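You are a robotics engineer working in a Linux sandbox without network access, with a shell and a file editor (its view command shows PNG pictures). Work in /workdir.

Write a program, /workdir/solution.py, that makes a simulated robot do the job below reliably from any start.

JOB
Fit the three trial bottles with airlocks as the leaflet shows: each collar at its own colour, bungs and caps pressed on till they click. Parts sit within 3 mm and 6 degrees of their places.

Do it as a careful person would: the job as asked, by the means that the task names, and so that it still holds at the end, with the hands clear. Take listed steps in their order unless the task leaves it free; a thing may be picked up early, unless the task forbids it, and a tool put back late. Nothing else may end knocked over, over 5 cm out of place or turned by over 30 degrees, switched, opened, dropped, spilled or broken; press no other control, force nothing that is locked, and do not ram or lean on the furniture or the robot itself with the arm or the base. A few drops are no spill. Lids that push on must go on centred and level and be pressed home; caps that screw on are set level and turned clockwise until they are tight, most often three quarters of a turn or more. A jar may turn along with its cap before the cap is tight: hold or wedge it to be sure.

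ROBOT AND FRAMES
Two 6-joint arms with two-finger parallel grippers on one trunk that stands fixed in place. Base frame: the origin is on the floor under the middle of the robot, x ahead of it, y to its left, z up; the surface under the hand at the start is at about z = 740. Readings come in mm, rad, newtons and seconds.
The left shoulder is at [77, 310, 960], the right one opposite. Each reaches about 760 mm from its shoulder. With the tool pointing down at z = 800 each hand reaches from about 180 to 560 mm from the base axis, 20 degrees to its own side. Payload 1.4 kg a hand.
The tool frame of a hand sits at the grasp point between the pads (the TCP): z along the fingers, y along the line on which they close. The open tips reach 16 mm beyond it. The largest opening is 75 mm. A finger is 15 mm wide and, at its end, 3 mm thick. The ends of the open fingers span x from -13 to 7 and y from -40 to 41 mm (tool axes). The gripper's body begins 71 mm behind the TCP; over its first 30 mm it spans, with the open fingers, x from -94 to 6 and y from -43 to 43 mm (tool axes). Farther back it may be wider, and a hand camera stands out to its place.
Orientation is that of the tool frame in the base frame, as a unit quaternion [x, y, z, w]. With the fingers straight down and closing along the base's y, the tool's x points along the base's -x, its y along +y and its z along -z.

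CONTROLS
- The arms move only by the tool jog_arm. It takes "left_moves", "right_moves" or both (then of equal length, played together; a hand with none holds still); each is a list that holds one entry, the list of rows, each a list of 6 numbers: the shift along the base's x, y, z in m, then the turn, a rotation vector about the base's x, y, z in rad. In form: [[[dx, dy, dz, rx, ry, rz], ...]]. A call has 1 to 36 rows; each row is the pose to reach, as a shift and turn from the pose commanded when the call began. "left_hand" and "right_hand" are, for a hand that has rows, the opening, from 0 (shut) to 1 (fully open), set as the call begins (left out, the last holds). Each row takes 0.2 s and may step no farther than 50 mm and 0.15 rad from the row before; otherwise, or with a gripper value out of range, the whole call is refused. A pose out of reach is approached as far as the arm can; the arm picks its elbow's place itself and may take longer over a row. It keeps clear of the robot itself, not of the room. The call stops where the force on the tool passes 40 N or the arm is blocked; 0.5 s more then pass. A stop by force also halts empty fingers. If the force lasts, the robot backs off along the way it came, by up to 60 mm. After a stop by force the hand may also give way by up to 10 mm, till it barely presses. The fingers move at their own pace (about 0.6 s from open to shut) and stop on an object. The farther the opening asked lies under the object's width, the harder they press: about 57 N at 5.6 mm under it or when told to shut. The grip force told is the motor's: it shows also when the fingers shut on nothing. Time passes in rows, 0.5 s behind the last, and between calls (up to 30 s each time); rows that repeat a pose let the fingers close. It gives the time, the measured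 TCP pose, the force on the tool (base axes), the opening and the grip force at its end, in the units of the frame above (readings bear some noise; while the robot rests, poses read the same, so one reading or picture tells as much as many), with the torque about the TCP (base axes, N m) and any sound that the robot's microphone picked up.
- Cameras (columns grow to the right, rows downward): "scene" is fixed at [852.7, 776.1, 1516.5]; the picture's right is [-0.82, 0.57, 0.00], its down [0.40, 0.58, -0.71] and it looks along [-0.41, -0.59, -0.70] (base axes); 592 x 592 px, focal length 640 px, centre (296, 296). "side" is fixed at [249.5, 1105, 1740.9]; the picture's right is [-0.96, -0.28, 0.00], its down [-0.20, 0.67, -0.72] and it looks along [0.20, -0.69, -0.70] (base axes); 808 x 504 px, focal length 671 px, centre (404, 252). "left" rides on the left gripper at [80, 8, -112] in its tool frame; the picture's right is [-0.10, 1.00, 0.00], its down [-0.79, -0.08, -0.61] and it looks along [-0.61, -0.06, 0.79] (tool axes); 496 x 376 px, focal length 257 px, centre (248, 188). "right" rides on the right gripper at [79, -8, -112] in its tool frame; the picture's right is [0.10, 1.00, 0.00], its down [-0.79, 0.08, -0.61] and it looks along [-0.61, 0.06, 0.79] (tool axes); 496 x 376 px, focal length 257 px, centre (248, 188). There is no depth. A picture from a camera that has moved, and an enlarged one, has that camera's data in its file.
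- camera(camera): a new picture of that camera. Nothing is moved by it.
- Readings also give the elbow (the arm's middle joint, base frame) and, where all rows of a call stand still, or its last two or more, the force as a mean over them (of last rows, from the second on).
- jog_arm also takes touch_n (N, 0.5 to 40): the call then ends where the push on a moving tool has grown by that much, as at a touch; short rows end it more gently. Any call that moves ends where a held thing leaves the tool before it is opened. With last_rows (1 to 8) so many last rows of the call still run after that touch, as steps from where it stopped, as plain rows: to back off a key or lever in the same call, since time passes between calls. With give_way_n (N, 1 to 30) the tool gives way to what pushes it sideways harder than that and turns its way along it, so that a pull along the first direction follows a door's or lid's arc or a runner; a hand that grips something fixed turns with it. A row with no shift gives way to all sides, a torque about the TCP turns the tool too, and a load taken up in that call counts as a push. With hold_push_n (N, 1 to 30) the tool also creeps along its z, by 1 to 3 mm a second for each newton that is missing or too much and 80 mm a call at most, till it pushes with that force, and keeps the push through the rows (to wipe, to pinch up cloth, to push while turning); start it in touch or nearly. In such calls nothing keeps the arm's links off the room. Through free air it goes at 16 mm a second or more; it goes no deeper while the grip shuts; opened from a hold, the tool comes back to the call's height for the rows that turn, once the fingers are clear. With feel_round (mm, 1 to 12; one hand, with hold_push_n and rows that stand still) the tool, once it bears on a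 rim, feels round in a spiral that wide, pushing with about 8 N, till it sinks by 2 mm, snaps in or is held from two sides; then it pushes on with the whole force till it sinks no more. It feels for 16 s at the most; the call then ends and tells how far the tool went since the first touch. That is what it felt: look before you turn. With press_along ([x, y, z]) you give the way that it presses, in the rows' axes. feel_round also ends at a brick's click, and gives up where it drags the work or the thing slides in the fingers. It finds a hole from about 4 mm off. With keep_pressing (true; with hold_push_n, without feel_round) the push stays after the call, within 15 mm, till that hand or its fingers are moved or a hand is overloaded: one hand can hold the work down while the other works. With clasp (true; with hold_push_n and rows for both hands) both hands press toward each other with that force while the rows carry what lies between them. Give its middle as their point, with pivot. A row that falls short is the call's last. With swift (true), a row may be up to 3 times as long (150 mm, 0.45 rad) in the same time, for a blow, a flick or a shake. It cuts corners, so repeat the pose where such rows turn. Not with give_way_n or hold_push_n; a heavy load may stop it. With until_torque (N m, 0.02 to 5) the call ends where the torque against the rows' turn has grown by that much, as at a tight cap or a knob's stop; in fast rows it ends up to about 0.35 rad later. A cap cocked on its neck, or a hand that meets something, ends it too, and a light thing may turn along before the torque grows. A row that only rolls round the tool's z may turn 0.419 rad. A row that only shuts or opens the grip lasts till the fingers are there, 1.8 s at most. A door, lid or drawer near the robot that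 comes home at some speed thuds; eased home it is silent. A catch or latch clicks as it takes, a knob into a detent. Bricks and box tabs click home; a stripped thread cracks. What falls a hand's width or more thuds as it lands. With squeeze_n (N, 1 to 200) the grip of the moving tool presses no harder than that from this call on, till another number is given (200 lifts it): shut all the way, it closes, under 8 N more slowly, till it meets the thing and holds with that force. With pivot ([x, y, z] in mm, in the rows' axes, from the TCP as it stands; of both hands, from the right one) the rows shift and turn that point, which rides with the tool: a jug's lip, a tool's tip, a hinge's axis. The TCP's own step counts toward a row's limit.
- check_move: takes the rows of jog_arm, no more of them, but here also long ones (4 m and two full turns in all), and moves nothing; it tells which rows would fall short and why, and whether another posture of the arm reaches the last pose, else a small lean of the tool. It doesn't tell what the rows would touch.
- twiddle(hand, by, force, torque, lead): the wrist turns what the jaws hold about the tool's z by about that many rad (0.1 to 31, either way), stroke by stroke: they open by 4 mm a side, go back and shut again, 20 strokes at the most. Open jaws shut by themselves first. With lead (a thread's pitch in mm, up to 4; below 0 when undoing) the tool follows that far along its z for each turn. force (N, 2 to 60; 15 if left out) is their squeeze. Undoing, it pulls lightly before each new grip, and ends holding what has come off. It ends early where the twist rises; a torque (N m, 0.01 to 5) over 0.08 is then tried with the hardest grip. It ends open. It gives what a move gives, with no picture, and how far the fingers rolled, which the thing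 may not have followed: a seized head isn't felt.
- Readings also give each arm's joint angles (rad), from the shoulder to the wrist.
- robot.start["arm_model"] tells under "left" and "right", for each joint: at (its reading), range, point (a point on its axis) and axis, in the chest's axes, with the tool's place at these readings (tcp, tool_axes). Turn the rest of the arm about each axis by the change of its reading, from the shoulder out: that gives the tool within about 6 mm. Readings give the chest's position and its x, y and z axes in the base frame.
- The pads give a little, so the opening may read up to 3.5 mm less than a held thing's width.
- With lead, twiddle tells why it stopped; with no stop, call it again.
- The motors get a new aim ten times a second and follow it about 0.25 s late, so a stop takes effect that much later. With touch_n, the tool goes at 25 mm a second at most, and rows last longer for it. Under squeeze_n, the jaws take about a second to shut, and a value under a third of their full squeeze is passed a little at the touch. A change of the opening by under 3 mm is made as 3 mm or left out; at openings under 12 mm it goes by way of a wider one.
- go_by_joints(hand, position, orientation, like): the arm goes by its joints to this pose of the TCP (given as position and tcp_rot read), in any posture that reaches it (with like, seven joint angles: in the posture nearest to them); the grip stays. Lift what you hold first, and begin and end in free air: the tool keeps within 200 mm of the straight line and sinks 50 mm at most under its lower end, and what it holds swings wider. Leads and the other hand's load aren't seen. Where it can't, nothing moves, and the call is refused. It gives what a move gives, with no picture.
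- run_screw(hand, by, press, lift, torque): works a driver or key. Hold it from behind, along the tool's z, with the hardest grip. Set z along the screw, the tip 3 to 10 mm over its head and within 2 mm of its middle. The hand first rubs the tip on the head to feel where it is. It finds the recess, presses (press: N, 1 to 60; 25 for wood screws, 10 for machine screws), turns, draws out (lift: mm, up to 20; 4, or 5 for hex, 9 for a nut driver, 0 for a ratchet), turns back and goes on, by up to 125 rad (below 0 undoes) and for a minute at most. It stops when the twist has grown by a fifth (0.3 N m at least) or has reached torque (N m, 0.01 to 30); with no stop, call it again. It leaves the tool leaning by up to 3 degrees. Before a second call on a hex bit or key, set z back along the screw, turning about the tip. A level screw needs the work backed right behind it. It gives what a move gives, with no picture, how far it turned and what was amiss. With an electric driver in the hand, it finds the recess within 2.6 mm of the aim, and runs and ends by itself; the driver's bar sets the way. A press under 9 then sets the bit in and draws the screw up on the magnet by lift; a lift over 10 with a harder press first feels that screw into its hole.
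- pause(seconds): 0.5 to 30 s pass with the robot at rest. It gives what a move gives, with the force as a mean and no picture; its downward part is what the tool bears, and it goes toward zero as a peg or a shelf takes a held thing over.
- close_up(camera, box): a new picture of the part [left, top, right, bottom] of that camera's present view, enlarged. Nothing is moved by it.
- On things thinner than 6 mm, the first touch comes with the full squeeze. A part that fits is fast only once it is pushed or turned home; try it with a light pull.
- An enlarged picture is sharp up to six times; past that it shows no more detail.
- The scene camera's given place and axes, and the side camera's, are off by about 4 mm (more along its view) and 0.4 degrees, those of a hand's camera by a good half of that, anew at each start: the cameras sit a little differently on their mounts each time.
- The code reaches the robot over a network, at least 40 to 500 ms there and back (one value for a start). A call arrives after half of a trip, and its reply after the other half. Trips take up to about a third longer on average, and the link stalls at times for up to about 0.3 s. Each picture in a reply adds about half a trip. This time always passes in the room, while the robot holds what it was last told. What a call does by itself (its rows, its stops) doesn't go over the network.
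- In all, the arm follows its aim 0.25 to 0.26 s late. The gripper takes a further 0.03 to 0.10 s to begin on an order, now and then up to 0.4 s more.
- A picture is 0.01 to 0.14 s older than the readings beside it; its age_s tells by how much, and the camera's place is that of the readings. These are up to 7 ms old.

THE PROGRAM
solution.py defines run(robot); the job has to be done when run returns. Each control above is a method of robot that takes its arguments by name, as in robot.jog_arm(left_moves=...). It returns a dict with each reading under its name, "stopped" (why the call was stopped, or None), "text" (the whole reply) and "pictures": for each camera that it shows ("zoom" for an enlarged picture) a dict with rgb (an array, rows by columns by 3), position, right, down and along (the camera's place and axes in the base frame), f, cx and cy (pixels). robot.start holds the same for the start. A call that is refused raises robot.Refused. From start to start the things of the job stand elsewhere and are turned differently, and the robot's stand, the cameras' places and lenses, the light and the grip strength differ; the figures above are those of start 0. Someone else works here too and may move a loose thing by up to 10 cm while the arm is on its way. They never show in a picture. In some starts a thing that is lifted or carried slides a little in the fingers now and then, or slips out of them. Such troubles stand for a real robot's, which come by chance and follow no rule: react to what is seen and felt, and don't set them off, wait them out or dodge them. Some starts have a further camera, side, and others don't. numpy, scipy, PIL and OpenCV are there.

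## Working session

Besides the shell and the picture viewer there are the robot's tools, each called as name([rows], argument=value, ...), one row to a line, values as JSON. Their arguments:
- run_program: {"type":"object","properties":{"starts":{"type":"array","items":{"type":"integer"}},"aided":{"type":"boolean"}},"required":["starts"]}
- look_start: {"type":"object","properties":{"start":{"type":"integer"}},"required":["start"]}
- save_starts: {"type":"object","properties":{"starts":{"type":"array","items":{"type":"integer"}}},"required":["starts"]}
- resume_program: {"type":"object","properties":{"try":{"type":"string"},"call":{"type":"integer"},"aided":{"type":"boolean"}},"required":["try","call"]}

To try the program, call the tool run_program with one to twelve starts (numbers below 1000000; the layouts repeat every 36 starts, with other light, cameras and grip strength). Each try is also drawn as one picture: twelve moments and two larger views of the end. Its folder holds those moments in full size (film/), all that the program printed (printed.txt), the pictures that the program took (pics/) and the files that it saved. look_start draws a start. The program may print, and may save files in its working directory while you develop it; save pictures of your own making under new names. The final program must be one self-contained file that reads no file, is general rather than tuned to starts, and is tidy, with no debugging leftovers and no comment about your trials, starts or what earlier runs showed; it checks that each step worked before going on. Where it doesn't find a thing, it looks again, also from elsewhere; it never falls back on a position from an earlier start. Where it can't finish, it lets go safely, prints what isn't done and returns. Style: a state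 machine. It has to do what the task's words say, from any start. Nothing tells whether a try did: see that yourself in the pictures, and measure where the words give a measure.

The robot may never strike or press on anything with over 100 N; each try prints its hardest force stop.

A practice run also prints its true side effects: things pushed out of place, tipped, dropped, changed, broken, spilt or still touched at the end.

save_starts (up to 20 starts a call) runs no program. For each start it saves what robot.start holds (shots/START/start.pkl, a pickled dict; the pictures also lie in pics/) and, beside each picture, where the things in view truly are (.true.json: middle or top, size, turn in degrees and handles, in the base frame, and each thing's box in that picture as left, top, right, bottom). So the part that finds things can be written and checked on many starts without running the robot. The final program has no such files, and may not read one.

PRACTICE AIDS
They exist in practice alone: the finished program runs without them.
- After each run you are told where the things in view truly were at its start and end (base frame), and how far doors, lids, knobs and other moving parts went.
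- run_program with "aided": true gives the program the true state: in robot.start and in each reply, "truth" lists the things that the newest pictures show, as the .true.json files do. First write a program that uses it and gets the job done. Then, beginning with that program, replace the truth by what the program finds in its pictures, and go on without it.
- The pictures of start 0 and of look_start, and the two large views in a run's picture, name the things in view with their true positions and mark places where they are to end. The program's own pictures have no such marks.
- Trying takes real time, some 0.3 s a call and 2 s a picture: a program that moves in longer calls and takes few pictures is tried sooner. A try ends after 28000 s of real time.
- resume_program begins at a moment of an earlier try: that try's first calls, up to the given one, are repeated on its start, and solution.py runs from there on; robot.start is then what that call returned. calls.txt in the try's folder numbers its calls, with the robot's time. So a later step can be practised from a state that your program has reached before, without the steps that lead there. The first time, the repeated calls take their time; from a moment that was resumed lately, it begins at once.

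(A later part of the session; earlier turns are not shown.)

View /workdir/runs/042_start55/film.png

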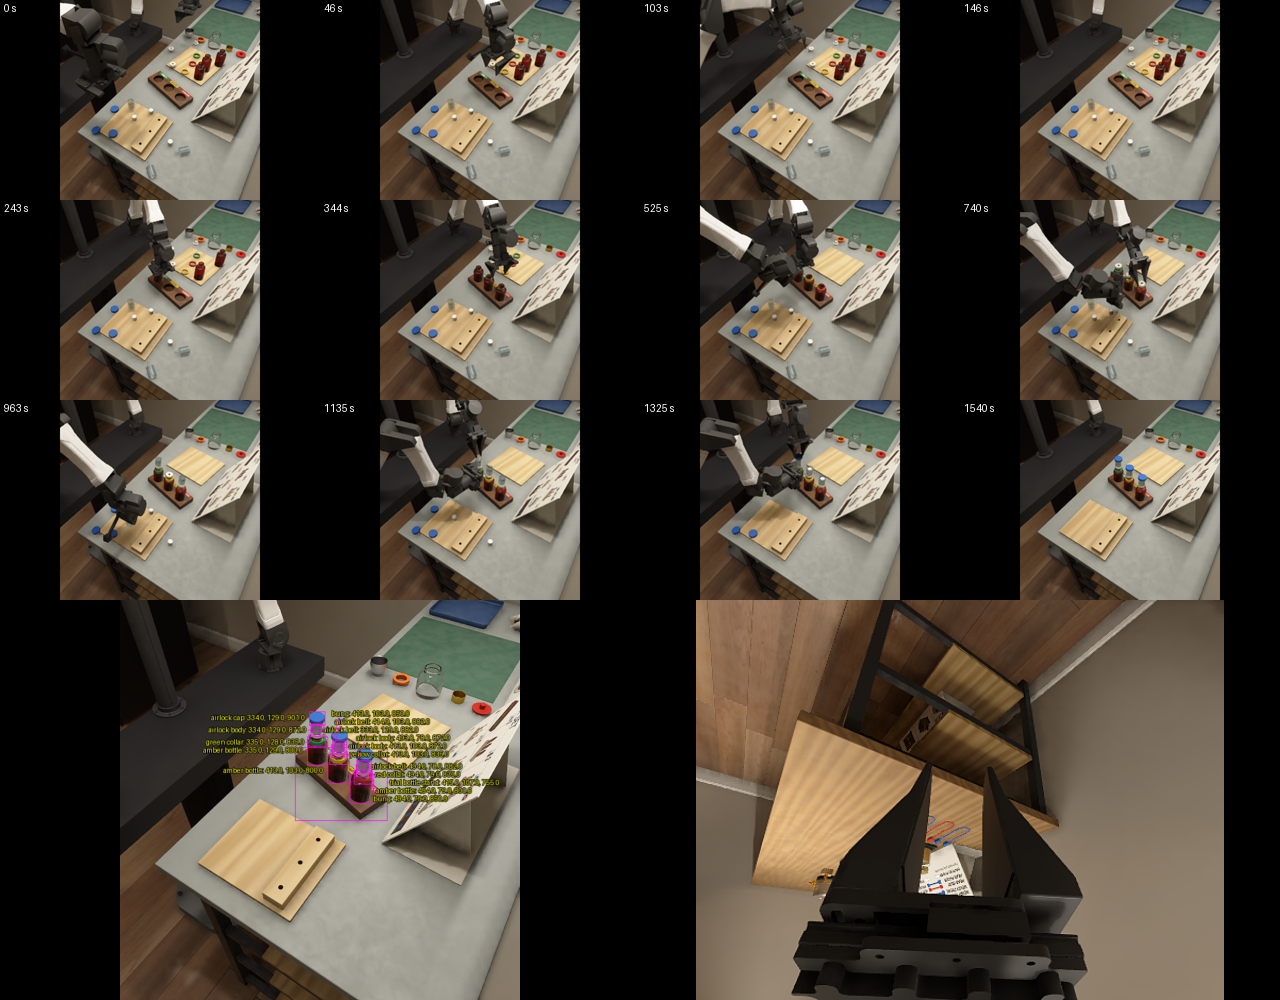

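```bash
cd /workdir; cat src/00_head.py src/10_geometry.py src/30_vision.py | cut -c1-200
```

```text
"""Fit three trial bottles with airlocks, in the order that the leaflet shows.

Lengths are in mm and angles in rad. A pose is a 4x4 matrix. The world frame is the robot's
base frame, pinned to the bottle stand: both arms are calibrated against the stand.
"""
import itertools
from dataclasses import dataclass
from functools import cache, cached_property

import cv2
import numpy as np
from numpy.lib.stride_tricks import sliding_window_view
from scipy.linalg import block_diag
from scipy.optimize import least_squares
from scipy.sparse.csgraph import dijkstra
from scipy.spatial import ConvexHull, KDTree
from scipy.spatial.distance import cdist
from scipy.spatial.transform import Rotation

DEG = np.pi / 180
EX, EY, UP = np.eye(3)
# ---------------------------------------------------------------------------------------------
# Geometry
# ---------------------------------------------------------------------------------------------

def norm(v):
    return np.linalg.norm(v, axis=-1)


def unit(v):
    return v / (norm(v)[..., None] + 1e-12)


def angle_between(a, b):
    return np.arccos(np.clip(np.dot(a, b), -1, 1))


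def shift(p):
    """The pose(s) that only translate by p."""
    p = np.asarray(p, float)
    pose = np.tile(np.eye(4), p.shape[:-1] + (1, 1))
    pose[..., :3, 3] = p
    return pose


def turn(axis, angle=1.0):
    """The pose(s) that only turn, by the rotation vector axis * angle."""
    vector = np.asarray(angle, float)[..., None] * axis
    pose = shift(np.zeros_like(vector))
    matrices = Rotation.from_rotvec(vector.reshape(-1, 3)).as_matrix()
    pose[..., :3, :3] = matrices.reshape(vector.shape + (3,))
    return pose


def inverse(pose):
    return np.linalg.inv(pose)


def apply(pose, points):
    """Points carried by a pose; m poses and n (or m x n) points give m x n points."""
    points = np.asarray(points, float)
    moved = np.atleast_2d(points) @ np.swapaxes(pose[..., :3, :3], -1, -2) + pose[..., None, :3, 3]
    return moved[..., 0, :] if points.ndim == 1 else moved


def nudge(pose, twist):
    """A pose shifted by twist[:3] and turned about its own origin by twist[3:] (world axes)."""
    moved = turn(np.asarray(twist[3:], float)) @ pose
    moved[:3, 3] = pose[:3, 3] + twist[:3]
    return moved


def twist_between(start, end):
    rotation = Rotation.from_matrix(end[:3, :3] @ start[:3, :3].T).as_rotvec()
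    return np.r_[end[:3, 3] - start[:3, 3], rotation]


def leaning(place, heading=0.0, tilt=0.0):
    """The pose at a place whose z axis leans by tilt towards a compass heading."""
    return shift(place) @ turn(UP, heading) @ turn(EY, tilt)


def grid(xs, ys, zs):
    return np.array(list(itertools.product(xs, ys, zs)), float)


def line_points(start, end, step):
    count = max(2, int(norm(end - start) / step))
    share = (np.arange(count)[:, None] + 0.5) / count
    return start + share * (end - start), np.tile(unit(end - start), (count, 1))


def circle_points(centre, radius, step):
    count = max(12, int(2 * np.pi * radius / step))
    angle = (np.arange(count) + 0.3) * 2 * np.pi / count
    cos, sin = np.cos(angle), np.sin(angle)
    return centre + radius * np.c_[cos, sin, 0 * cos], np.c_[-sin, cos, 0 * cos]


def rectangle_points(centre, half_x, half_y, step):
    corners = centre + np.array([(-1, -1, 0), (1, -1, 0), (1, 1, 0), (-1, 1, 0)]) * [half_x, half_y, 0]
    return joined(line_points(corners[i - 1], corners[i], step) for i in range(4))


def joined(pieces):
    """One (points, tangents) pair from a list of them."""
    pieces = list(pieces) + [(np.zeros((0, 3)), np.zeros((0, 3)))]
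    return np.vstack([p[0] for p in pieces]), np.vstack([p[1] for p in pieces])


class Lathe:
    """A solid of revolution. Its (radius, height) profile runs outwards along the bottom first."""

    def __init__(self, profile, translucent=False, crease=25 * DEG):
        self.start = np.array(profile, float)
        self.height = self.start[:, 1].max()
        self.start[:, 1] -= self.height / 2
        self.end = np.roll(self.start, -1, axis=0)
        self.normal = unit((self.end - self.start)[:, ::-1] * [1, -1])
        self.level = (self.normal * self.start).sum(1)
        self.radius = self.start[:, 0].max()
        self.bound = norm(self.start).max()
        self.step = max(self.bound / 25, 1.0)
        self.corners = np.vstack([circle_points(height * UP, self.radius, 4)[0]
                                  for height in (-self.height / 2, self.height / 2)])
        self.translucent, self.crease = translucent, crease

    def edges(self, eye, step):
        """Points and tangents of the creases and contours that show from a point of view."""
        pieces = []
        reach, bearing = np.hypot(eye[0], eye[1]), np.arctan2(eye[1], eye[0])
        for i, (radius, height) in enumerate(self.start):
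            if radius > 0:
                points, tangents = circle_points(height * UP, radius, step)
                seen_from = np.c_[points[:, :2] @ eye[:2] / radius, np.full(len(points), eye[2])]
                before, after = (seen_from @ self.normal[k] > self.level[k] for k in (i - 1, i))
                sharp = angle_between(self.normal[i - 1], self.normal[i]) > self.crease
                shows = (before != after) | (sharp & (before | self.translucent))
                pieces.append((points[shows], tangents[shows]))
            outward, upward = self.normal[i]
            grazing = (self.level[i] - upward * eye[2]) / (outward * reach + 1e-9)
            wall = radius > 0 and norm(self.end[i] - self.start[i]) > step / 2
            if wall and abs(grazing) < 1 and (outward > 0 or not self.translucent):
                for side in (-1, 1):
                    spin = turn(UP, bearing + side * np.arccos(grazing))[:3, [0, 2]]
                    pieces.append(line_points(spin @ self.start[i], spin @ self.end[i], step))
        points, tangents = joined(pieces)
        if self.translucent:
            return points, tangents
        shows = ~self.hides(points, eye)
        return points[shows], tangents[shows]

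    def hides(self, points, eye):
        """Whether the solid stands between each point and the eye; a translucent one shows what is in it."""
        hidden, ray = np.zeros(len(points), bool), unit(eye - points)
        outward, upward = self.normal.T
        base, slope = self.level - upward * points[:, 2:], -upward * ray[:, 2:]
        flat, flat_ray = points[:, None, :2], ray[:, None, :2]
        a = outward ** 2 * (flat_ray ** 2).sum(2) - slope ** 2 + 1e-12
        b = outward ** 2 * (flat * flat_ray).sum(2) - base * slope
        c = outward ** 2 * (flat ** 2).sum(2) - base ** 2
        root = np.sqrt(np.maximum(b * b - a * c, 0))
        for far in ((-b + root) / a, (-b - root) / a):
            hit = points[:, None] + far[..., None] * ray[:, None]
            hit = np.dstack([norm(hit[..., :2]), hit[..., 2]])
            detour = norm(hit - self.start) + norm(hit - self.end) - norm(self.end - self.start)
            hidden |= ((detour < 1e-3) & (far > 0.7) & (far < norm(eye - points)[:, None])).any(1)
        if self.translucent:
            hidden &= (norm(points[:, :2]) > self.radius) | (points[:, 2] < -self.height / 7)
        return hidden

    @cached_property
    def distance_map(self):
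        """Signed distance to the profile on a grid of 0.25 mm, with 20 mm of border."""
        outline = (self.start + [0, self.height / 2 + 20]) * 4 - 0.5
        size = (int(self.height + 40) * 4, int(self.radius + 20) * 4)
        inside = cv2.fillPoly(np.zeros(size, np.uint8), [np.int32(outline * 16)], 1, shift=4)
        return (cv2.distanceTransform(1 - inside, cv2.DIST_L2, 0)
                - cv2.distanceTransform(inside, cv2.DIST_L2, 0)) / 4

    def distance(self, points):
        rows, columns = self.distance_map.shape
        column, row = norm(points[..., :2]) * 4, (points[..., 2] + self.height / 2 + 20) * 4
        near_column, near_row = np.clip(column, 0, columns - 1), np.clip(row, 0, rows - 1)
        return (self.distance_map[near_row.astype(int), near_column.astype(int)]
                + np.hypot(column - near_column, row - near_row) / 4)

    @cached_property
    def fill(self):
        """A few points spread over the surface."""
        points = self.surface(self.bound / 8)
        return points[np.linspace(0, len(points) - 1, 40).astype(int)]

    def surface(self, step):
        """Points spread over the surface."""
        rings = [point for start, end in zip(self.start, self.end)
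                 for point in np.linspace(start, end, int(norm(end - start) / step) + 1, False)]
        return np.vstack([circle_points(height * UP, radius, step)[0] for radius, height in rings])


class Squashed:
    """A soft solid, flattened along a direction to a share of its width."""

    def __init__(self, shape, direction, share):
        self.shape, self.matrix = shape, np.eye(3) - (1 - share) * np.outer(direction, direction)
        self.bound, self.step, self.corners = shape.bound, shape.step, shape.corners

    def edges(self, eye, step):
        points, tangents = self.shape.edges(eye @ inverse(self.matrix), step)
        return points @ self.matrix, unit(tangents @ self.matrix)

    def hides(self, points, eye):
        return self.shape.hides(points @ inverse(self.matrix), eye @ inverse(self.matrix))


class Stack:
    """Things that move as one solid."""

    def __init__(self, things):
        self.things, self.corners = things, np.vstack([thing.corners for thing in things])
        self.bound, self.step = norm(self.corners).max(), min(thing.shape.step for thing in things)

    def edges(self, eye, step):
        pieces = [thing.edges(eye, step * thing.shape.step / self.step) for thing in self.things]
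        for i, other in itertools.permutations(range(len(pieces)), 2):
            shows = ~self.things[other].hides(pieces[i][0], eye)
            pieces[i] = pieces[i][0][shows], pieces[i][1][shows]
        return joined(pieces)

    def hides(self, points, eye):
        return np.any([thing.hides(points, eye) for thing in self.things], axis=0)


class Block:
    """A convex solid, with markings (a function of the step that gives their edges) on top."""

    def __init__(self, corners, markings=None):
        self.corners = np.array(corners, float)
        hull = ConvexHull(self.corners)
        self.planes = np.unique(hull.equations.round(5), axis=0)
        self.bound = norm(self.corners).max()
        self.step = self.bound / 35
        self.markings = markings
        self.creases = []
        for i, face in enumerate(hull.simplices):
            for k, j in enumerate(hull.neighbors[i]):
                if i < j and hull.equations[i, :3] @ hull.equations[j, :3] < 0.99:
                    self.creases.append((self.corners[np.delete(face, k)], hull.equations[[i, j]]))

    def edges(self, eye, step):
        pieces = [line_points(*ends, step) for ends, faces in self.creases
                  if (faces[:, :3] @ eye + faces[:, 3] > 0).any()]
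        return joined(pieces + (self.markings(step) if self.markings else []))

    def hides(self, points, eye):
        start = points @ self.planes[:, :3].T + self.planes[:, 3] + 0.05
        end = self.planes[:, :3] @ eye + self.planes[:, 3] + 0.05
        crossing = start / (start - end + 1e-12)
        enters = np.where(start > end, crossing, 0).max(1)
        leaves = np.where(start <= end, crossing, 1).min(1)
        return np.maximum(enters, 0) < np.minimum(leaves, 1)

    def distance(self, points):
        return (points @ self.planes[:, :3].T + self.planes[:, 3]).max(-1)


class Wire:
    """Edges alone, given as chains of points."""

    def __init__(self, chains):
        self.chains = [np.array(chain, float) for chain in chains]
        self.bound = norm(np.vstack(self.chains)).max()
        self.step = self.bound / 50

    def edges(self, eye, step):
        return joined(line_points(a, b, step) for chain in self.chains for a, b in zip(chain, chain[1:]))


class Balls:
    """A solid made of balls, each given as (x, y, z, radius)."""

    def __init__(self, balls):
        self.centres, self.radii = balls[:, :3], balls[:, 3]
        self.bound = (norm(self.centres) + self.radii).max()
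        self.corners = np.vstack([self.centres - balls[:, 3:], self.centres + balls[:, 3:]])

    def hides(self, points, eye):
        ray, towards = unit(points - eye), self.centres - eye
        along = ray @ towards.T
        return ((norm(towards) ** 2 - along ** 2 < self.radii ** 2) & (along > self.radii)
                & (along < norm(points - eye)[:, None])).any(1)

    def distance(self, points):
        return (cdist(points, self.centres) - self.radii).min(-1)


def box(xs, ys, zs, markings=None):
    return Block(grid(xs, ys, zs), markings)


@dataclass(eq=False)
class Thing:
    """A solid at a pose, and how well pictures bear that out."""
    kind: str
    shape: object
    pose: np.ndarray
    score: float = 1.0

    @property
    def place(self):
        return self.pose[:3, 3]

    @property
    def axis(self):
        return self.pose[:3, 2]

    @property
    def corners(self):
        return apply(self.pose, self.shape.corners)

    def at(self, pose):
        return Thing(self.kind, self.shape, pose, self.score)

    def edges(self, eye, step):
        points, tangents = self.shape.edges(apply(inverse(self.pose), eye), step)
        return apply(self.pose, points), tangents @ self.pose[:3, :3].T

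    def hides(self, points, eye):
        local = inverse(self.pose)
        return self.shape.hides(apply(local, points), apply(local, eye))

    def distance(self, points):
        return self.shape.distance((points - self.place) @ self.pose[:3, :3])


def clearance(centres, radii, obstacles, enough=30.0):
    """For each set of balls, its least distance from the obstacles, counted up to `enough`."""
    flat, reach = centres.reshape(-1, 3), np.broadcast_to(radii, centres.shape[:-1]).ravel()
    gaps = np.full(len(flat), enough)
    lows, highs = (flat - reach[:, None] - enough).T, (flat + reach[:, None] + enough).T
    for thing in obstacles:
        corners, near = thing.corners, np.arange(len(flat))
        for k in (2, 1, 0):
            near = near[(lows[k, near] < corners[:, k].max()) & (highs[k, near] > corners[:, k].min())]
        if len(near):
            gaps[near] = np.minimum(gaps[near], thing.distance(flat[near]) - reach[near])
    return gaps.reshape(centres.shape[:-1]).min(-1, initial=enough)
# ---------------------------------------------------------------------------------------------
# Pictures, and fitting solids to their edges
# ---------------------------------------------------------------------------------------------

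def camera_pose(picture):
    axes = np.array([picture["right"], picture["down"], picture["along"]], float).T
    return shift(picture["position"]) @ turn(Rotation.from_matrix(axes).as_rotvec())


def sample(image, pixels):
    """Values of an image at pixel positions of any shape; zero outside it."""
    flat = (pixels.reshape(-1, 2) - 0.5).astype(np.float32)
    grid = np.pad(flat, ((0, 256 - len(flat) % 256), (0, 0))).reshape(-1, 256, 2)
    values = cv2.remap(image, grid, None, cv2.INTER_LINEAR)
    return values.reshape((-1,) + image.shape[2:])[:len(flat)].reshape(
        pixels.shape[:-1] + image.shape[2:])


class View:
    """A picture, its camera's pose, how well that is known, and the robot's parts before it."""

    def __init__(self, picture, pose):
        self.rgb, self.focal = picture["rgb"], picture["f"]
        self.centre = np.array([picture["cx"], picture["cy"]], float)
        self.size = np.array(self.rgb.shape[1::-1])
        self.picture, self.pose = picture, pose
        self.doubt, self.screens, self.marks = 1.0, [], None

    @property
    def eye(self):
        return self.pose[:3, 3]

    def project(self, points):
        local = (points - self.eye) @ self.pose[:3, :3]
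        return self.centre + self.focal * local[..., :2] / np.maximum(local[..., 2:], 1e-3)

    def ray(self, pixels):
        local = (np.asarray(pixels, float) - self.centre) / self.focal
        return unit(local @ self.pose[:3, :2].T + self.pose[:3, 2])

    def on_level(self, pixels, height):
        ray = self.ray(pixels)
        return self.eye + ray * (height - self.eye[2]) / np.minimum(ray[..., 2:], -1e-3)

    def scale(self, point):
        """Pixels per mm at a point."""
        return self.focal / max((point - self.eye) @ self.pose[:3, 2], 1.0)

    def shows(self, points, others=(), border=3):
        pixels = self.project(points)
        shown = ((pixels > border) & (pixels < self.size - border)).all(-1)
        shown &= (points - self.eye) @ self.pose[:3, 2] > 0
        for thing in itertools.chain(self.screens, others):
            towards = thing.place - self.eye
            if (norm(np.cross(unit(points - self.eye), towards)) < thing.shape.bound).any():
                shown &= ~thing.hides(points, self.eye)
        return shown

    def outline(self, thing, step, others=()):
        """A thing's visible edges: their points, pixels, normals, and weights that are less where they crowd."""
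        points, tangents = thing.edges(self.eye, step)
        shown = self.shows(points, others)
        points, pixels = points[shown], self.project(points[shown])
        along = unit(self.project(points + 0.1 * tangents[shown]) - pixels)
        crowding = KDTree(pixels).query_ball_point(pixels, 1.3 * step * self.scale(thing.place), return_length=True)
        return points, pixels, along[:, ::-1] * [-1, 1], 3 / np.maximum(crowding, 3)

    @cached_property
    def smooth(self):
        return cv2.GaussianBlur(self.rgb.astype(np.float32), (0, 0), 0.9)

    @cached_property
    def tensor(self):
        """Colour gradient as (cos, sin) of its doubled angle times its square, and the square."""
        dx, dy = (cv2.Sobel(self.smooth, cv2.CV_32F, k, 1 - k, scale=1 / 8) for k in (1, 0))
        return np.dstack([(dx * dx - dy * dy).sum(2), 2 * (dx * dy).sum(2),
                          (dx * dx + dy * dy).sum(2)])

    @cached_property
    def faint(self):
        """The squared gradient at which an edge begins to stand out from the grain."""
        return max(8 * float(np.percentile(self.tensor[::3, ::3, 2], 35)), 3.0)

    @cached_property
    def directions(self):
        """Edge direction as a doubled angle, of length 1 on clear edges and 0 on blank ground."""
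        return self.tensor[..., :2] / (self.tensor[..., 2:] + self.faint)

    @cached_property
    def hsv(self):
        """Hue in degrees, saturation from 0 to 1, and value, each as an image."""
        return cv2.split(cv2.cvtColor(self.smooth, cv2.COLOR_RGB2HSV))

    def around(self, place, radius, scale, marks=None):
        """The part of the view round a place, shrunk to at most `scale` pixels per mm."""
        middle, half = self.project(place), 1.15 * radius * self.scale(place)
        low = np.clip(middle - half, 0, self.size - 16).astype(int)
        high = np.clip(middle + half, low + 16, self.size).astype(int)
        factor = min(scale / self.scale(place), 1.0)

        def cut(image):
            return cv2.resize(image[low[1]:high[1], low[0]:high[0]], None, fx=factor, fy=factor,
                              interpolation=cv2.INTER_AREA)

        cx, cy = (self.centre - low) * factor
        part = View({"rgb": cut(self.rgb), "f": self.focal * factor, "cx": cx, "cy": cy}, self.pose)
        part.doubt, part.screens, part.faint = self.doubt, self.screens, self.faint
        part.marks = None if marks is None else cut(marks.astype(np.float32))
        return part

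    def agreement(self, thing, slides, others=(), even=False):
        """How well a thing's outline, and its fill with any marks, agree when slid by pixels.

        With `even`, edges of a rare direction weigh more, and a short outline counts for less.
        """
        _, pixels, normals, weights = self.outline(thing, 3 * thing.shape.step, others)
        found = sample(self.directions, pixels + slides[:, None]).reshape(len(slides), -1)
        wanted, few = doubled(normals), 15 if even else 5
        weights = evened(even * wanted, weights, few)
        scores = found @ (wanted * weights[:, None]).ravel().astype(np.float32) / (weights.sum() + few)
        if self.marks is not None:
            fill = self.project(apply(thing.pose, thing.shape.fill))
            scores += 0.4 * sample(self.marks, fill + slides[:, None]).mean(1)
        return scores

    def slide(self, thing, radius, others=()):
        """The thing slid across the line of sight to where it agrees best, and scored."""
        scale = self.scale(thing.place)
        slides = square(int(radius * scale))
        scores = self.agreement(thing, slides, others)
        moved = shift(self.pose[:3, :2] @ slides[scores.argmax()] / scale) @ thing.pose
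        return Thing(thing.kind, thing.shape, moved, float(scores.max()))

    def find_edges(self, pixels, normals, reach):
        """How far along each normal the likeliest edge lies, and how clear it is (0 to 1)."""
        steps = np.linspace(-reach - 1, reach + 1, 4 * int(min(reach, 10)) + 9)
        tensor = sample(self.tensor, pixels[:, None] + steps[:, None] * normals[:, None])
        across = (tensor[..., :2] * doubled(normals)[:, None]).sum(2)
        strength = np.maximum(across + tensor[..., 2], 0) ** 0.5
        clear = np.clip(across / (tensor[..., 2] + self.faint), 0, 1)
        left, middle, right = strength[:, :-2], strength[:, 1:-1], strength[:, 2:]
        merit = ((middle > left) & (middle >= right)) * clear[:, 1:-1] * middle ** 0.3
        merit = merit * np.exp(-(steps[1:-1] / reach) ** 2)
        best = (np.arange(len(pixels)), merit.argmax(1))
        bend = np.minimum(left[best] - 2 * middle[best] + right[best], -1e-6)
        fine = np.clip((left[best] - right[best]) / (2 * bend), -1, 1) * (steps[1] - steps[0])
        return steps[1:-1][best[1]] + fine, clear[:, 1:-1][best] * (merit[best] > 0)


def square(half):
    steps = np.arange(-half, half + 1)
    return np.stack(np.meshgrid(steps, steps), -1).reshape(-1, 2)


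def doubled(normals):
    return np.stack([normals[..., 0] ** 2 - normals[..., 1] ** 2,
                     2 * normals[..., 0] * normals[..., 1]], -1)


def evened(directions, weights, few):
    """The weights of edge points, raised for rare directions (doubled angles) and lowered for common ones."""
    return weights / (1 + directions @ (weights @ directions) / (weights.sum() + few))


@dataclass
class Fit:
    """A fitted thing, the share of its visible edges that were found, and their length."""
    thing: Thing
    match: float
    seen: float
    covariance: np.ndarray


def edge_equations(thing, view, middle, slack, reach, others):
    """One equation for each edge point, in the thing's twist and the picture's slide, swell and roll."""
    points, pixels, normals, weights = view.outline(thing, thing.shape.step, others)
    scale, outward = view.scale(middle), pixels - view.project(middle)
    modes = np.stack([0 * outward + [scale, 0], 0 * outward + [0, scale], outward, outward[:, ::-1] * [-1, 1]], 1)
    sliding, pixels = (modes * normals[:, None]).sum(2), pixels + slack @ modes
    window, noise = max(reach * scale, 1.5), max(0.5, 0.15 * scale)
    gaps, clear = view.find_edges(pixels, normals, window)
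    depth, sight = (points - view.eye) @ view.pose[:3, 2], ((pixels - view.centre) * normals).sum(1)
    push = np.c_[normals * view.focal, -sight] @ view.pose[:3, :3].T / depth[:, None]
    slopes = np.c_[push, np.cross(points - thing.place, push), sliding]
    widths = np.full(len(points), max(0.4 * window / noise, 1.2))
    return slopes / noise, gaps / noise, clear, widths, evened(doubled(normals), weights, 25)


def leeway(shifts, turns, frame=np.eye(4)):
    """A prior on a twist: how far a thing may shift and turn, along and about a frame's axes."""
    axes = frame[:3, :3]
    return block_diag(*(axes / np.square(spread) @ axes.T for spread in (shifts, turns)))


def first_slack(things, view, others):
    """The slide (mm) within a view's doubt that best lays the things on their edges; no swell or roll."""
    if view.doubt < 1.5:
        return np.zeros(4)
    bound = max(norm(thing.place - things[0].place) + thing.shape.bound for thing in things)
    coarse = view.around(things[0].place, bound + 2 * view.doubt, np.clip(60 / things[0].shape.bound, 0.6, 1.8))
    scale = coarse.scale(things[0].place)
    slides = square(int(2 * view.doubt * scale))
    scores = np.mean([coarse.agreement(thing, slides, others) for thing in things], axis=0)
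    return np.r_[slides[np.argmax(scores - 0.02 * (norm(slides) / scale / view.doubt) ** 2)] / scale, 0, 0]


def fit_together(things, leeways, views, reaches, others=()):
    """Move things till their edges lie on those in the pictures; returns a Fit for each.

    reaches: how far to look for edges (mm), round by round. Each picture may slide by its doubt
    and swell and roll a little, for all things alike, so that their relative places come out better than
    the cameras' poses are known.
    """
    anchors, count = things, 6 * len(things)
    doubts = [view.doubt * np.array([1, 1, 0.002, 0.002]) + [0, 0, 0.003, 0] for view in views]
    prior = block_diag(*leeways, np.diag(np.ravel(doubts) ** -2))
    slack = np.array([first_slack(things, view, others) for view in views])
    for reach in reaches:
        equations = []
        for (i, thing), (k, view) in itertools.product(enumerate(things), enumerate(views)):
            screens = list(others) + things[:i] + things[i + 1:]
            slopes, *rest = edge_equations(thing, view, anchors[0].place, slack[k], reach, screens)
            rows = np.zeros((len(slopes), len(prior)))
            rows[:, np.r_[6 * i:6 * i + 6, count + 4 * k:count + 4 * k + 4]] = slopes
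            equations.append((rows, *rest, np.full(len(rows), i)))
        rows, gaps, weights, widths, shares, owners = map(np.concatenate, zip(*equations))
        state = np.concatenate([twist_between(anchor.pose, thing.pose)
                                for anchor, thing in zip(anchors, things)] + [slack.ravel()])
        change = np.zeros(len(prior))
        for _ in range(4):
            trust = weights / (1 + ((gaps - rows @ change) / widths) ** 2) ** 2
            hessian = rows.T @ (rows * trust[:, None]) / 4 + prior
            change = np.linalg.solve(hessian, rows.T @ (trust * gaps) / 4 - prior @ state)
        things = [thing.at(nudge(thing.pose, change[6 * i:6 * i + 6])) for i, thing in enumerate(things)]
        slack = slack + change[count:].reshape(-1, 4)
    found, covariance = np.sqrt(weights) * (abs(gaps - rows @ change) < 1.5), np.linalg.inv(hessian)
    fits = []
    for i, thing in enumerate(things):
        own, block = owners == i, slice(6 * i, 6 * i + 6)
        match = found[own] @ shares[own] / max(shares[own].sum(), 1)
        fits.append(Fit(thing, match, own.sum() * thing.shape.step, covariance[block, block]))
    return fits


def fit(thing, prior, views, reaches, others=()):
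    return fit_together([thing], [prior], views, reaches, others)[0]


def best_fit(guesses, views, radius, prior, reaches, others=(), count=4):
    """Slide each guess over the first view, fit the likeliest to all, and return the best."""
    coarse = views[0].around(guesses[0].place, guesses[0].shape.bound + 1.5 * radius, 0.7)
    slid = sorted((coarse.slide(guess, radius, others) for guess in guesses), key=lambda thing: -thing.score)
    return max((fit(thing, prior, views, reaches, others) for thing in slid[:count]),
               key=lambda seen: seen.match)


def best_shift(thing, shifts, views, others=()):
    """The thing shifted by the one of these vectors that most views bear out, and scored."""
    scores = np.zeros(len(shifts))
    for view in views:
        slack = square(int(round(view.doubt * view.scale(thing.place) * 0.7)))
        slides = view.project(thing.place + shifts)[:, None] - view.project(thing.place) + slack
        scores += view.agreement(thing, slides.reshape(-1, 2), others).reshape(len(shifts), -1).max(1)
    return Thing(thing.kind, thing.shape, shift(shifts[scores.argmax()]) @ thing.pose, scores.max())


def best_offset(anchor, thing, ways, spread, views, others):
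    """The one of these shifts of a thing against an anchor that the views together bear out best."""
    middle = max(anchor.place, thing.place, key=lambda place: place[2]) - 25 * UP
    scores = -0.02 * (norm(ways) / spread) ** 2
    for view in views:
        coarse = view.around(middle, 90, 1.6)
        scale, slides = coarse.scale(middle), coarse.project(middle + ways) - coarse.project(middle)
        slack, half = int(2.2 * view.doubt * scale), int(abs(slides).max()) + 1
        on_anchor = coarse.agreement(anchor, square(slack), [*others, thing], even=True)
        on_anchor -= 0.02 * (norm(square(slack)) / scale / view.doubt) ** 2
        on_thing = coarse.agreement(thing, square(slack + half), [*others, anchor], even=True)
        windows = sliding_window_view(on_thing.reshape(2 * (slack + half) + 1, -1), (2 * slack + 1,) * 2)
        both = (windows + on_anchor.reshape(windows.shape[2:])).max((2, 3))
        scores += sample(both, slides + half + 0.5)
    return ways[scores.argmax()]
```

```bash
cd /workdir; cat src/50_finding.py src/55_bench.py
```

```text
# ---------------------------------------------------------------------------------------------
# Finding things
# ---------------------------------------------------------------------------------------------

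# Each colour's bounds in hue (degrees), saturation and value.
COLOURS = {
    "red label": ((-20, 13), (0.2, 1), (95, 256)), "yellow label": ((42, 65), (0.4, 1), (90, 256)),
    "green label": ((85, 175), (0.16, 1), (70, 256)), "brown": ((0, 34), (0.28, 0.8), (25, 170)),
    "wood": ((26, 50), (0.2, 0.6), (135, 256)), "orange": ((17, 36), (0.62, 1), (150, 256)),
    "red": ((-18, 12), (0.42, 1), (110, 256)), "yellow": ((40, 62), (0.6, 1), (110, 256)),
    "green": ((95, 165), (0.3, 1), (70, 256)), "blue": ((200, 245), (0.25, 1), (70, 256)),
    "amber": ((-25, 22), (0.55, 1), (0, 115))}
PLAN_CELL, PLAN_CORNER, PLAN_SIZE = 3.0, np.array([0.0, -600.0]), (360, 540)
PLAN_CELLS = PLAN_CORNER + PLAN_CELL * np.stack(np.indices(PLAN_SIZE), -1)


def standing_out(view, image, table, steps):
    """By how much an image exceeds both its surroundings and its level on the bare table."""
    level = np.median(image[table]) if table.any() else np.median(image)
    width = 2 * int(np.clip(42 * view.scale(view.on_level(view.size / 2, TABLE_TOP)), 20, 120)) + 1
    around = cv2.medianBlur(np.clip((image - level) * steps, 0, 255).astype(np.uint8), width)
    return image - level - around / steps


def coloured(view, colour):
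    """The mask of the pixels that have a named colour."""
    hue, saturation, value = view.hsv
    if colour in COLOURS:
        hues, saturations, values = COLOURS[colour]
        return (((hue - hues[0]) % 360 < hues[1] - hues[0]) & (saturation >= saturations[0])
                & (saturation <= saturations[1]) & (value >= values[0]) & (value < values[1]))
    red, green, blue = cv2.split(np.log(view.smooth + 4))
    table = (value > 90) & (saturation < 0.17)
    if colour == "white":
        return (standing_out(view, blue, table, 250) > 0.1) & (saturation < 0.22)
    tint = cv2.GaussianBlur(1.5 * green - red - 0.5 * blue, (0, 0), 1.2)
    return (standing_out(view, tint, table, 1000) > 0.03) & (value > 70) & (saturation < 0.45)


def plan_of(views, colour, level):
    """For each cell of a plan at some level, the share of the views that show a colour there."""
    cells, total = np.dstack([PLAN_CELLS, np.full(PLAN_SIZE, level)]), 0
    for view in views:
        marks = np.dstack([coloured(view, colour), view.hsv[2] > 45]).astype(np.float32)
        total = total + sample(marks, view.project(cells))
    return total[..., 0] / np.maximum(total[..., 1], np.maximum(total[..., 0], 1))


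def plan_guess(views, patches, headings, allowed=True):
    """The pose on the table at which patches of (colour, xs, ys, height, weight) match best."""
    half = int(max(np.hypot(np.abs(xs).max(), np.abs(ys).max()) for _, xs, ys, _, _ in patches) / PLAN_CELL) + 1
    patterns = {}
    for colour, xs, ys, height, weight in patches:
        pattern = patterns.setdefault((colour, height), np.zeros((2 * half + 1,) * 2, np.float32))
        patch = pattern[tuple(slice(*np.int32(np.round(np.array(ends) / PLAN_CELL + half + 0.5)))
                              for ends in (xs, ys))]
        patch += weight / patch.size
    plans = {(colour, height): plan_of(views, colour, TABLE_TOP + height) for colour, height in patterns}
    guesses = []
    for heading in headings:
        turning = cv2.getRotationMatrix2D((half, half), heading / DEG, 1)
        scores = allowed * sum(cv2.filter2D(plans[key], -1, cv2.warpAffine(pattern, turning, pattern.shape),
                                            borderType=cv2.BORDER_CONSTANT) for key, pattern in patterns.items())
        guesses.append((scores.max(), *PLAN_CELLS.reshape(-1, 2)[scores.argmax()], heading))
    _, x, y, heading = max(guesses)
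    return leaning([x, y, TABLE_TOP], heading)


def find_stand(view, guess=None, lean=0.0, carried=()):
    """The stand's Fit in a view whose camera may lean by `lean`, or None. `carried` is in its frame."""
    if guess is None:
        patches = [("brown", (-126, 126), (-22, 42), 30, 1)] + [
            (f"{colour} label", (x - 28, x + 28), (y - 8, y + 8), 30, 1) for colour, (x, y, _) in LABELS.items()]
        guess = Thing("stand", STAND, plan_guess([view], patches, np.arange(0, 360, 4) * DEG) @ shift(15 * UP))
    leans = np.linspace(-lean, lean, 1 + 2 * int(np.ceil(lean / (3.5 * DEG))))
    guesses = [guess.at(nudge(guess.pose, np.r_[farther * (guess.place - view.eye), x, y, heading]))
               for farther in (leans if lean else (-0.015, 0, 0.015)) for x in leans for y in leans
               for heading in np.array([-1.7, 0, 1.7]) * DEG]
    others = [thing.at(guess.pose @ thing.pose) for thing in carried]
    seen = best_fit(guesses, [view], 9, leeway(10, 3 * DEG), (3, 2.5, 2, 1.5, 1.5, 1, 1), others)
    return seen if seen.match > 0.5 and seen.seen > 600 else None


def on_table(stand, view):
    """The stand set level on the table, where a view shows its top."""
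    top = view.on_level(view.project(apply(stand.pose, 15 * UP)), TABLE_TOP + 30)
    return stand.at(leaning(top - 15 * UP, np.arctan2(stand.pose[1, 0], stand.pose[0, 0])))


def find_furniture(views, stand):
    """The two boards, the rack, the leaflet and the other kit's things."""
    def settled(kind, shape, pose):
        coarse = [view.around(pose[:3, 3], shape.bound + 20, 0.6) for view in views
                  if view.shows(apply(pose, shape.corners)).any()]
        shifts = np.pad(square(7) * 2.0, ((0, 0), (0, 1)))
        guess = max((best_shift(Thing(kind, shape, pose @ turn(UP, heading)), shifts, coarse)
                     for heading in np.arange(-3, 4, 1.5) * DEG), key=lambda thing: thing.score)
        return fit(guess, leeway((4, 4, 0.5), (1e-4, 1e-4, DEG)), views, (4, 3, 2, 1.5, 1), [stand]).thing

    def near(x, y):
        return norm(PLAN_CELLS - stand.place[:2] - [x, y]) < 190

    headings, found = np.arange(-21, 22, 3) * DEG, []
    for shape, side in ((LEFT_BOARD, 1), (RIGHT_BOARD, -1)):
        x, y, _ = shape.corners.max(0)
        patches = [("wood", (-x, x), (-y, y), 10, 2), ("wood", (-x - 24, x + 24), (-y - 24, y + 24), 10, -1.3)]
        found.append(settled("board", shape, plan_guess(views, patches, headings, near(0, 280 * side)) @ shift(5 * UP)))
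    found.append(Thing("rack", RACK, found[1].pose @ RACK_ON_BOARD))
    patches = []
    for colour, up, ys in (("brown", 46, (-199, -75)), ("brown", 36, (-35, 35)), ("brown", 220, (90, 180)),
                           ("blue", 48, (-106, -88)), ("blue", 48, (-146, -128)), ("blue", 48, (-186, -168))):
        x, _, z = apply(LEAFLET_FACE, up * EX)
        patches.append((colour, (x - 6, x + 6), ys, z, 1))
    found.append(settled("leaflet", LEAFLET, plan_guess(views, patches, headings, near(230, 20))))
    patches = [("orange", (-27, 27), (-27, 27), 12, 2), ("red", (255, 295), (-20, 20), 6, 1),
               ("green label", (-110, 270), (50, 110), 0, 1)]
    ring = settled("kit", OTHER_KIT[1][0], plan_guess(views, patches, [0], near(-40, 500)) @ shift(7 * UP))
    return found + [Thing("kit", shape, shift(ring.place * [1, 1, 0] + TABLE_TOP * UP + place))
                    for shape, place in OTHER_KIT]


def solid(things):
    """Those things whose shapes are known well enough to tell what they hide."""
    return [thing for thing in things if thing.kind != "kit"]


def resting(kind, place, heading, tilt):
    """A part with its lowest point on the level of a place."""
    thing = Thing(kind, PARTS[kind].shape, leaning(place, heading, tilt))
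    radius, height = thing.shape.start.T
    return thing.at(shift(max(radius * np.sin(tilt) - height * np.cos(tilt)) * UP) @ thing.pose)


def flipped(thing):
    """A part turned end for end, with its widest section staying in place."""
    radii, heights = thing.shape.start.T
    wide = heights[radii > 0.9 * radii.max()]
    return thing.at(thing.pose @ shift((wide.min() + wide.max()) * UP) @ turn(EX, np.pi))


def close_views(views, thing, radius, scale, count=5):
    """The sharpest views that show a thing, cut down to its surroundings."""
    showing = [view for view in views if view.shows(apply(thing.pose, thing.shape.fill[::5])).mean() > 0.4]
    showing.sort(key=lambda view: -view.scale(thing.place))
    return [view.around(thing.place, thing.shape.bound + radius, scale) for view in showing[:count]]


def recognise(kind, view, marks, pixel, views, others):
    """The part of this kind that best fits the marked blob round a pixel of one view."""
    part, guesses = PARTS[kind], []
    bound, middle = part.shape.bound, view.on_level(pixel, TABLE_TOP + 5 + part.shape.height / 2)
    scale = 24 / bound
    coarse = view.around(middle, 1.8 * bound, scale, marks)
    for tilt in np.array(part.tilts) * DEG:
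        for heading in np.linspace(0, 2 * np.pi, int(20 * np.sin(tilt) + 1.5), endpoint=False):
            guess = resting(kind, (TABLE_TOP + 5) * UP, heading, tilt)
            guess.pose[:3, 3] = view.on_level(pixel, guess.place[2])
            guesses.append(coarse.slide(guess, 0.55 * bound + 3, others))
    guesses.sort(key=lambda guess: -guess.score)
    guesses = guesses[:7] + [guess for guess in guesses[7:] if guess.axis[2] > 0.999]
    coarse = close_views(views, guesses[0], 45, scale)
    towards = (view.eye - middle) / (view.eye - middle)[2]
    guesses = sorted((best_shift(guess, np.arange(-12, 36, 1.2 / scale)[:, None] * towards, coarse, others)
                      for guess in guesses), key=lambda guess: -guess.score)
    thing = laid_down(guesses[:3], views, others)
    thing.score -= np.interp(hovering(thing, others), (-20, -10, 0, 12), (0.3, 0.1, 0, 0.12))
    return thing


def laid_down(guesses, views, others):
    """The part that fits best from these guesses, resting on what is beneath it, and scored."""
    seen = refine(guesses, views, others)
    near = close_views(views, seen.thing, 25, 70 / seen.thing.shape.bound)
    if near:
        seen = fit(grounded(seen.thing, others), leeway((6, 6, 0.3), 2 * DEG), near, (2, 1.5, 1), others)
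    return Thing(seen.thing.kind, seen.thing.shape, seen.thing.pose, merit(seen) - buried(seen.thing, others))


def buried(thing, others):
    """The share of a part, leaving out its foot, that would lie inside other solids."""
    fill = thing.shape.fill
    points = apply(thing.pose, fill[fill[:, 2] > -0.15 * thing.shape.height])
    return sum((other.distance(points) < -3).mean() for other in others
               if other.kind in ("rack", "leaflet", "stand", "bottle"))


def refine(guesses, views, others):
    """The best Fit of a part from these guesses, also trying it the other way up."""
    shape, prior = guesses[0].shape, leeway(5, 12 * DEG)
    near = close_views(views, guesses[0], 25, 70 / shape.bound)
    if not near:
        return Fit(guesses[0], 0, 0, None)
    reaches = np.array([3, 2.2, 1.6, 1.2, 0.8]) * max(shape.bound / 30, 0.8)
    best = max((fit(guess, prior, near, reaches, others) for guess in guesses), key=merit)
    margin = 0.06 + 1.5 * foot_sign(best.thing, near, others)
    if margin < 0 or (best.thing.axis[2] < 0.8 and shape is not COLLAR):
        other = fit(flipped(best.thing), prior, near, reaches, others)
        return other if merit(other) > merit(best) + margin else best
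    return best


def foot_sign(thing, views, others):
    """For parts whose outline is much the same either way up, the evidence that the foot is at the right end."""
    test = {"bell": mouth_sign, "body": stem_sign}.get(thing.kind)
    return test(thing, views, others) if test else 0.0


def stem_sign(body, views, others):
    """The evidence that a body's stem is at its foot, from the side views that show both ends."""
    stems = [Thing("stem", STEM, end.pose @ shift((STEM.height - BODY.height) / 2 * UP)) for end in (body, flipped(body))]
    sign = 0.0
    for view in views:
        if all(view.shows(stem.corners, others).mean() > 0.6 for stem in stems):
            coarse = view.around(body.place, 75, 2.5)
            slides = square(int((1 + view.doubt) * coarse.scale(body.place)))
            foot, head = (coarse.agreement(stem, slides, others).max() for stem in stems)
            sign += (foot - head) * norm(np.cross(unit(view.eye - body.place), body.axis)) ** 4
    return sign


def mouth_sign(bell, views, others):
    """The evidence that a bell's mouth is at its foot: that end looks darker than its rim and the wall."""
    sign = 0.0
    for view, end in itertools.product(views, (-1, 1)):
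        face, rim = (apply(bell.pose, circle_points(end * BELL.height / 2 * UP, radius, 2)[0]) for radius in (3.5, 8.8))
        facing = end * unit(view.eye - face.mean(0)) @ bell.axis
        if facing > 0.2 and view.shows(face, others).all():
            white = min(np.percentile(sample(view.hsv[2], view.project(points)), 75)
                        for points in (rim, apply(bell.pose, BELL.fill)))
            sign += end * facing * (np.median(sample(view.hsv[2], view.project(face))) / (white + 1) - 0.55)
    return sign


def look_closely(thing, views, others, level):
    """The Fit of a part that lies about where it is thought to, from a near first view.

    Fits are the less likely, the farther from this level their middle is.
    """
    bound, towards = thing.shape.bound, unit(views[0].eye - thing.place)
    coarse = views[0].around(thing.place, bound + 20, 30 / bound)
    tipping = 26 * DEG * unit(np.cross(UP, thing.axis)) * (thing.axis[2] < 0.99)
    guesses = [max((coarse.slide(thing.at(nudge(thing.pose, np.r_[nearer * towards, turns])), 13, others)
                    for nearer in (-7, 0, 7)), key=lambda guess: guess.score)
               for turns in np.vstack([np.zeros(3), 9 * DEG * np.eye(3), -9 * DEG * np.eye(3), tipping, -tipping])]
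    guesses = [coarse.slide(thing, 13, others)] + sorted(guesses, key=lambda guess: -guess.score)[:3]
    fits = [fit(refine([guess], views, others).thing, leeway(3, 5 * DEG), views, (1, 0.7, 0.5), others)
            for guess in guesses]
    return max(fits, key=lambda seen: merit(seen) - 0.0004 * min((seen.thing.place[2] - level) ** 2, 300)
               - 0.1 * angle_between(seen.thing.axis, thing.axis).clip(0, 0.5))


def grounded(thing, others):
    """A part stood straight if it nearly is, and let down on what lies just beneath it."""
    if thing.axis[2] > np.cos(3 * DEG):
        thing = thing.at(shift(thing.place))
    gap = hovering(thing, others)
    return thing.at(shift(-gap * UP) @ thing.pose) if abs(gap) < 15 else thing


def hovering(thing, others):
    """How far a part would have to sink to rest on the table, a board, the rack or the stand."""
    points, gaps = apply(thing.pose, thing.shape.surface(5)), []
    for border in (-7, -2, 4):
        levels = np.full(len(points), TABLE_TOP)
        for support in (other for other in others if other.kind in ("board", "rack", "stand")):
            local, top = apply(inverse(support.pose), points), support.corners[:, 2].max()
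            above = (abs(local[:, :2]) < support.shape.corners.max(0)[:2] + border).all(1)
            levels = np.where(above & (thing.place[2] > top - 5), np.maximum(levels, top), levels)
        gaps.append((points[:, 2] - levels).min())
    return min(gaps, key=abs)


def merit(seen):
    """A fit's match, less where few edges were in sight."""
    return seen.match * seen.seen / (seen.seen + seen.thing.shape.bound)


def erase(marks, view, thing, border=4):
    """Unmark the pixels that a thing covers."""
    if ((thing.corners - view.eye) @ view.pose[:3, 2]).min() > 20:
        hull = cv2.convexHull(np.int32(view.project(thing.corners)))
        cv2.fillConvexPoly(marks, hull, 0)
        cv2.polylines(marks, [hull], True, 0, int(2 * border * view.scale(thing.place)) + 1)


def likeliest_blob(views, marks, part, bounds):
    """The marked blob that is most like a whole part: its view's number, middle and pixels."""
    best, likeness = None, 0.1
    for k, view in enumerate(views):
        _, labels, stats, middles = cv2.connectedComponentsWithStats(marks[k])
        for i in np.flatnonzero(stats[1:, 4] > 25) + 1:
            place, (left, top, width, height, area) = view.on_level(middles[i], TABLE_TOP + 20), stats[i]
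            share = area / view.scale(place) ** 2 / part.area
            whole = min(left, top, *(view.size - [left + width, top + height])) > 0
            rank = min(share, 1, 9 / share ** 2) * min(view.scale(place), 1.5) * (1 if whole else 0.5)
            if rank > likeness and (place[:2] > bounds[0]).all() and (place[:2] < bounds[1]).all():
                best, likeness = (k, middles[i], labels == i), rank
    return best


def find_parts(wanted, views, known, bounds, hints=()):
    """Parts of the wanted kinds (a list, with repeats) that the known things don't account for.

    The hints are tried first, then the coloured blobs. Doubtful finds make up what is missing.
    """
    wanted, found, doubtful = list(wanted), [], []

    def take(thing, doubt=False):
        """Count a find in if it is wanted, is clear enough, and isn't one of those found before."""
        new = (thing.kind in wanted and thing.score > PARTS[thing.kind].sure / (1 + doubt)
               and all(norm(other.place - thing.place) > 9 and other.distance(thing.place) > 8 * doubt
                       for other in found))
        if new:
            found.append(thing)
            wanted.remove(thing.kind)
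        return new

    for hint in hints:
        take(laid_down([hint], views, solid(known + found)))
    for colour in dict.fromkeys(part.colour for kind, part in PARTS.items() if kind in wanted):
        marks = [cv2.morphologyEx(coloured(view, colour).astype(np.uint8), cv2.MORPH_OPEN, np.ones((2, 2)))
                 for view in views]
        for (view, mask), thing in itertools.product(zip(views, marks), known + found):
            if thing.kind not in ("board", "rack") and (colour != "amber" or thing.kind in ("stand", "bottle")):
                erase(mask, view, thing)
        for _ in range(4 * sum(PARTS[kind].colour == colour for kind in wanted) + 3):
            kinds = [kind for kind in dict.fromkeys(wanted) if PARTS[kind].colour == colour]
            blob = likeliest_blob(views, marks, PARTS[kinds[0]], bounds) if kinds else None
            if blob is None:
                break
            k, pixel, pixels = blob
            thing = max((recognise(kind, views[k], marks[k], pixel, views, solid(known + found)) for kind in kinds),
                        key=lambda thing: thing.score)
            if take(thing):
                for view, mask in zip(views, marks):
                    erase(mask, view, thing)
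            else:
                doubtful.append(thing)
            if thing not in found or marks[k][pixels].mean() > 0.7:
                marks[k][pixels] = 0
    for thing in sorted(doubtful, key=lambda thing: -thing.score):
        take(thing, doubt=True)
    return found
class Bench:
    """What is known of the things on the table."""

    def __init__(self):
        self.trunk, self.furniture, self.stand = TRUNK, UNSURVEYED, None
        self.loose, self.fitted, self.unsure = [], {}, []

    def things(self):
        if self.furniture is UNSURVEYED:
            return UNSURVEYED
        return self.furniture + [self.stand] + list(self.fitted.values()) + self.loose

    def obstacles(self):
        return self.trunk + [TABLE] + self.things()

    def seat(self, kind, colour):
        """The pose in which a part belongs on the bottle of this colour."""
        if kind == "stand":
            return self.stand.pose @ shift(WELLS[colour])
        return self.seat(PARTS[kind].base, colour) @ shift(PARTS[kind].rise * UP)

    def base(self, kind, colour):
        return self.stand if kind == "bottle" else self.fitted[PARTS[kind].base, colour]

    def seat_on(self, pose, job):
        """The seat for a job, given the pose in which its base is seen."""
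        return pose @ inverse(self.base(*job).pose) @ self.seat(*job)

    def mark_fitted(self, kind, colour):
        self.fitted[kind, colour] = Thing(kind, PARTS[kind].shape, self.seat(kind, colour))

    def take_in(self, found):
        """Note parts that were found: as fitted if they just sit in a seat that is due, else as loose."""
        for thing in found:
            jobs = [job for job in self.due() if job[0] == thing.kind and not PARTS[thing.kind].clicks
                    and norm(thing.place - self.seat(*job)[:3, 3]) < 6 and thing.axis[2] > np.cos(8 * DEG)]
            if jobs:
                self.mark_fitted(*jobs[0])
            else:
                self.loose.append(thing)

    def follow_stand(self, views):
        """Move the stand, with all that is on it, if these views show it somewhere else."""
        carried = {job: thing.at(inverse(self.stand.pose) @ thing.pose) for job, thing in self.fitted.items()}
        views = [view for view in views if view.shows(self.stand.corners).mean() > 0.6]
        for guess, view in itertools.product((self.stand, None), views):
            seen = find_stand(view, guess, carried=carried.values())
            if seen is not None:
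                stand = on_table(seen.thing, view)
                if norm(stand.corners - self.stand.corners).max() > 10:
                    self.stand = stand
                    self.fitted = {job: thing.at(stand.pose @ thing.pose) for job, thing in carried.items()}
                return

    def unfitted(self):
        return [job for step in LEAFLET_STEPS for job in step if job not in self.fitted]

    def due(self):
        """What is left of the first leaflet step that isn't finished."""
        step = next((step for step in LEAFLET_STEPS if not set(step) <= set(self.fitted)), [])
        return [job for job in step if job not in self.fitted]

    def bounds(self):
        """The corners of the area where parts may lie."""
        front = self.furniture[5].place - [170, 0, 0]
        return np.array([front[0], front[1] - 1000]), np.array([front[0] + 560, front[1] + 90])

    def free_spots(self, without, count=9):
        """Level places with room round them, spread over the boards and the table between."""
        boards = self.furniture[:2]
        corners = np.vstack([board.corners for board in boards])
        outline = cv2.convexHull(np.float32(corners[:, :2]))
        spots = grid(*(np.arange(corners[:, k].min(), corners[:, k].max(), 15) for k in (0, 1)), [TABLE_TOP])
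        spots = spots[[cv2.pointPolygonTest(outline, tuple(spot[:2]), True) > 25 for spot in spots]]
        inside = np.max([(board.shape.corners.max(0) - abs(apply(inverse(board.pose), spots)))[:, :2].min(1)
                         for board in boards], axis=0)
        spots[:, 2] += 10 * (inside > 0)
        others = [thing for thing in self.things() if thing.kind != "board" and thing is not without]
        room = np.minimum(abs(inside) + 8, clearance((spots + 10 * UP)[:, None], 0, others, 70.0))
        chosen = []
        while len(chosen) < count and room.max() > without.shape.radius + 12:
            chosen.append(spots[room.argmax()])
            room[norm(spots - chosen[-1]) < 65] = 0
        return chosen
```

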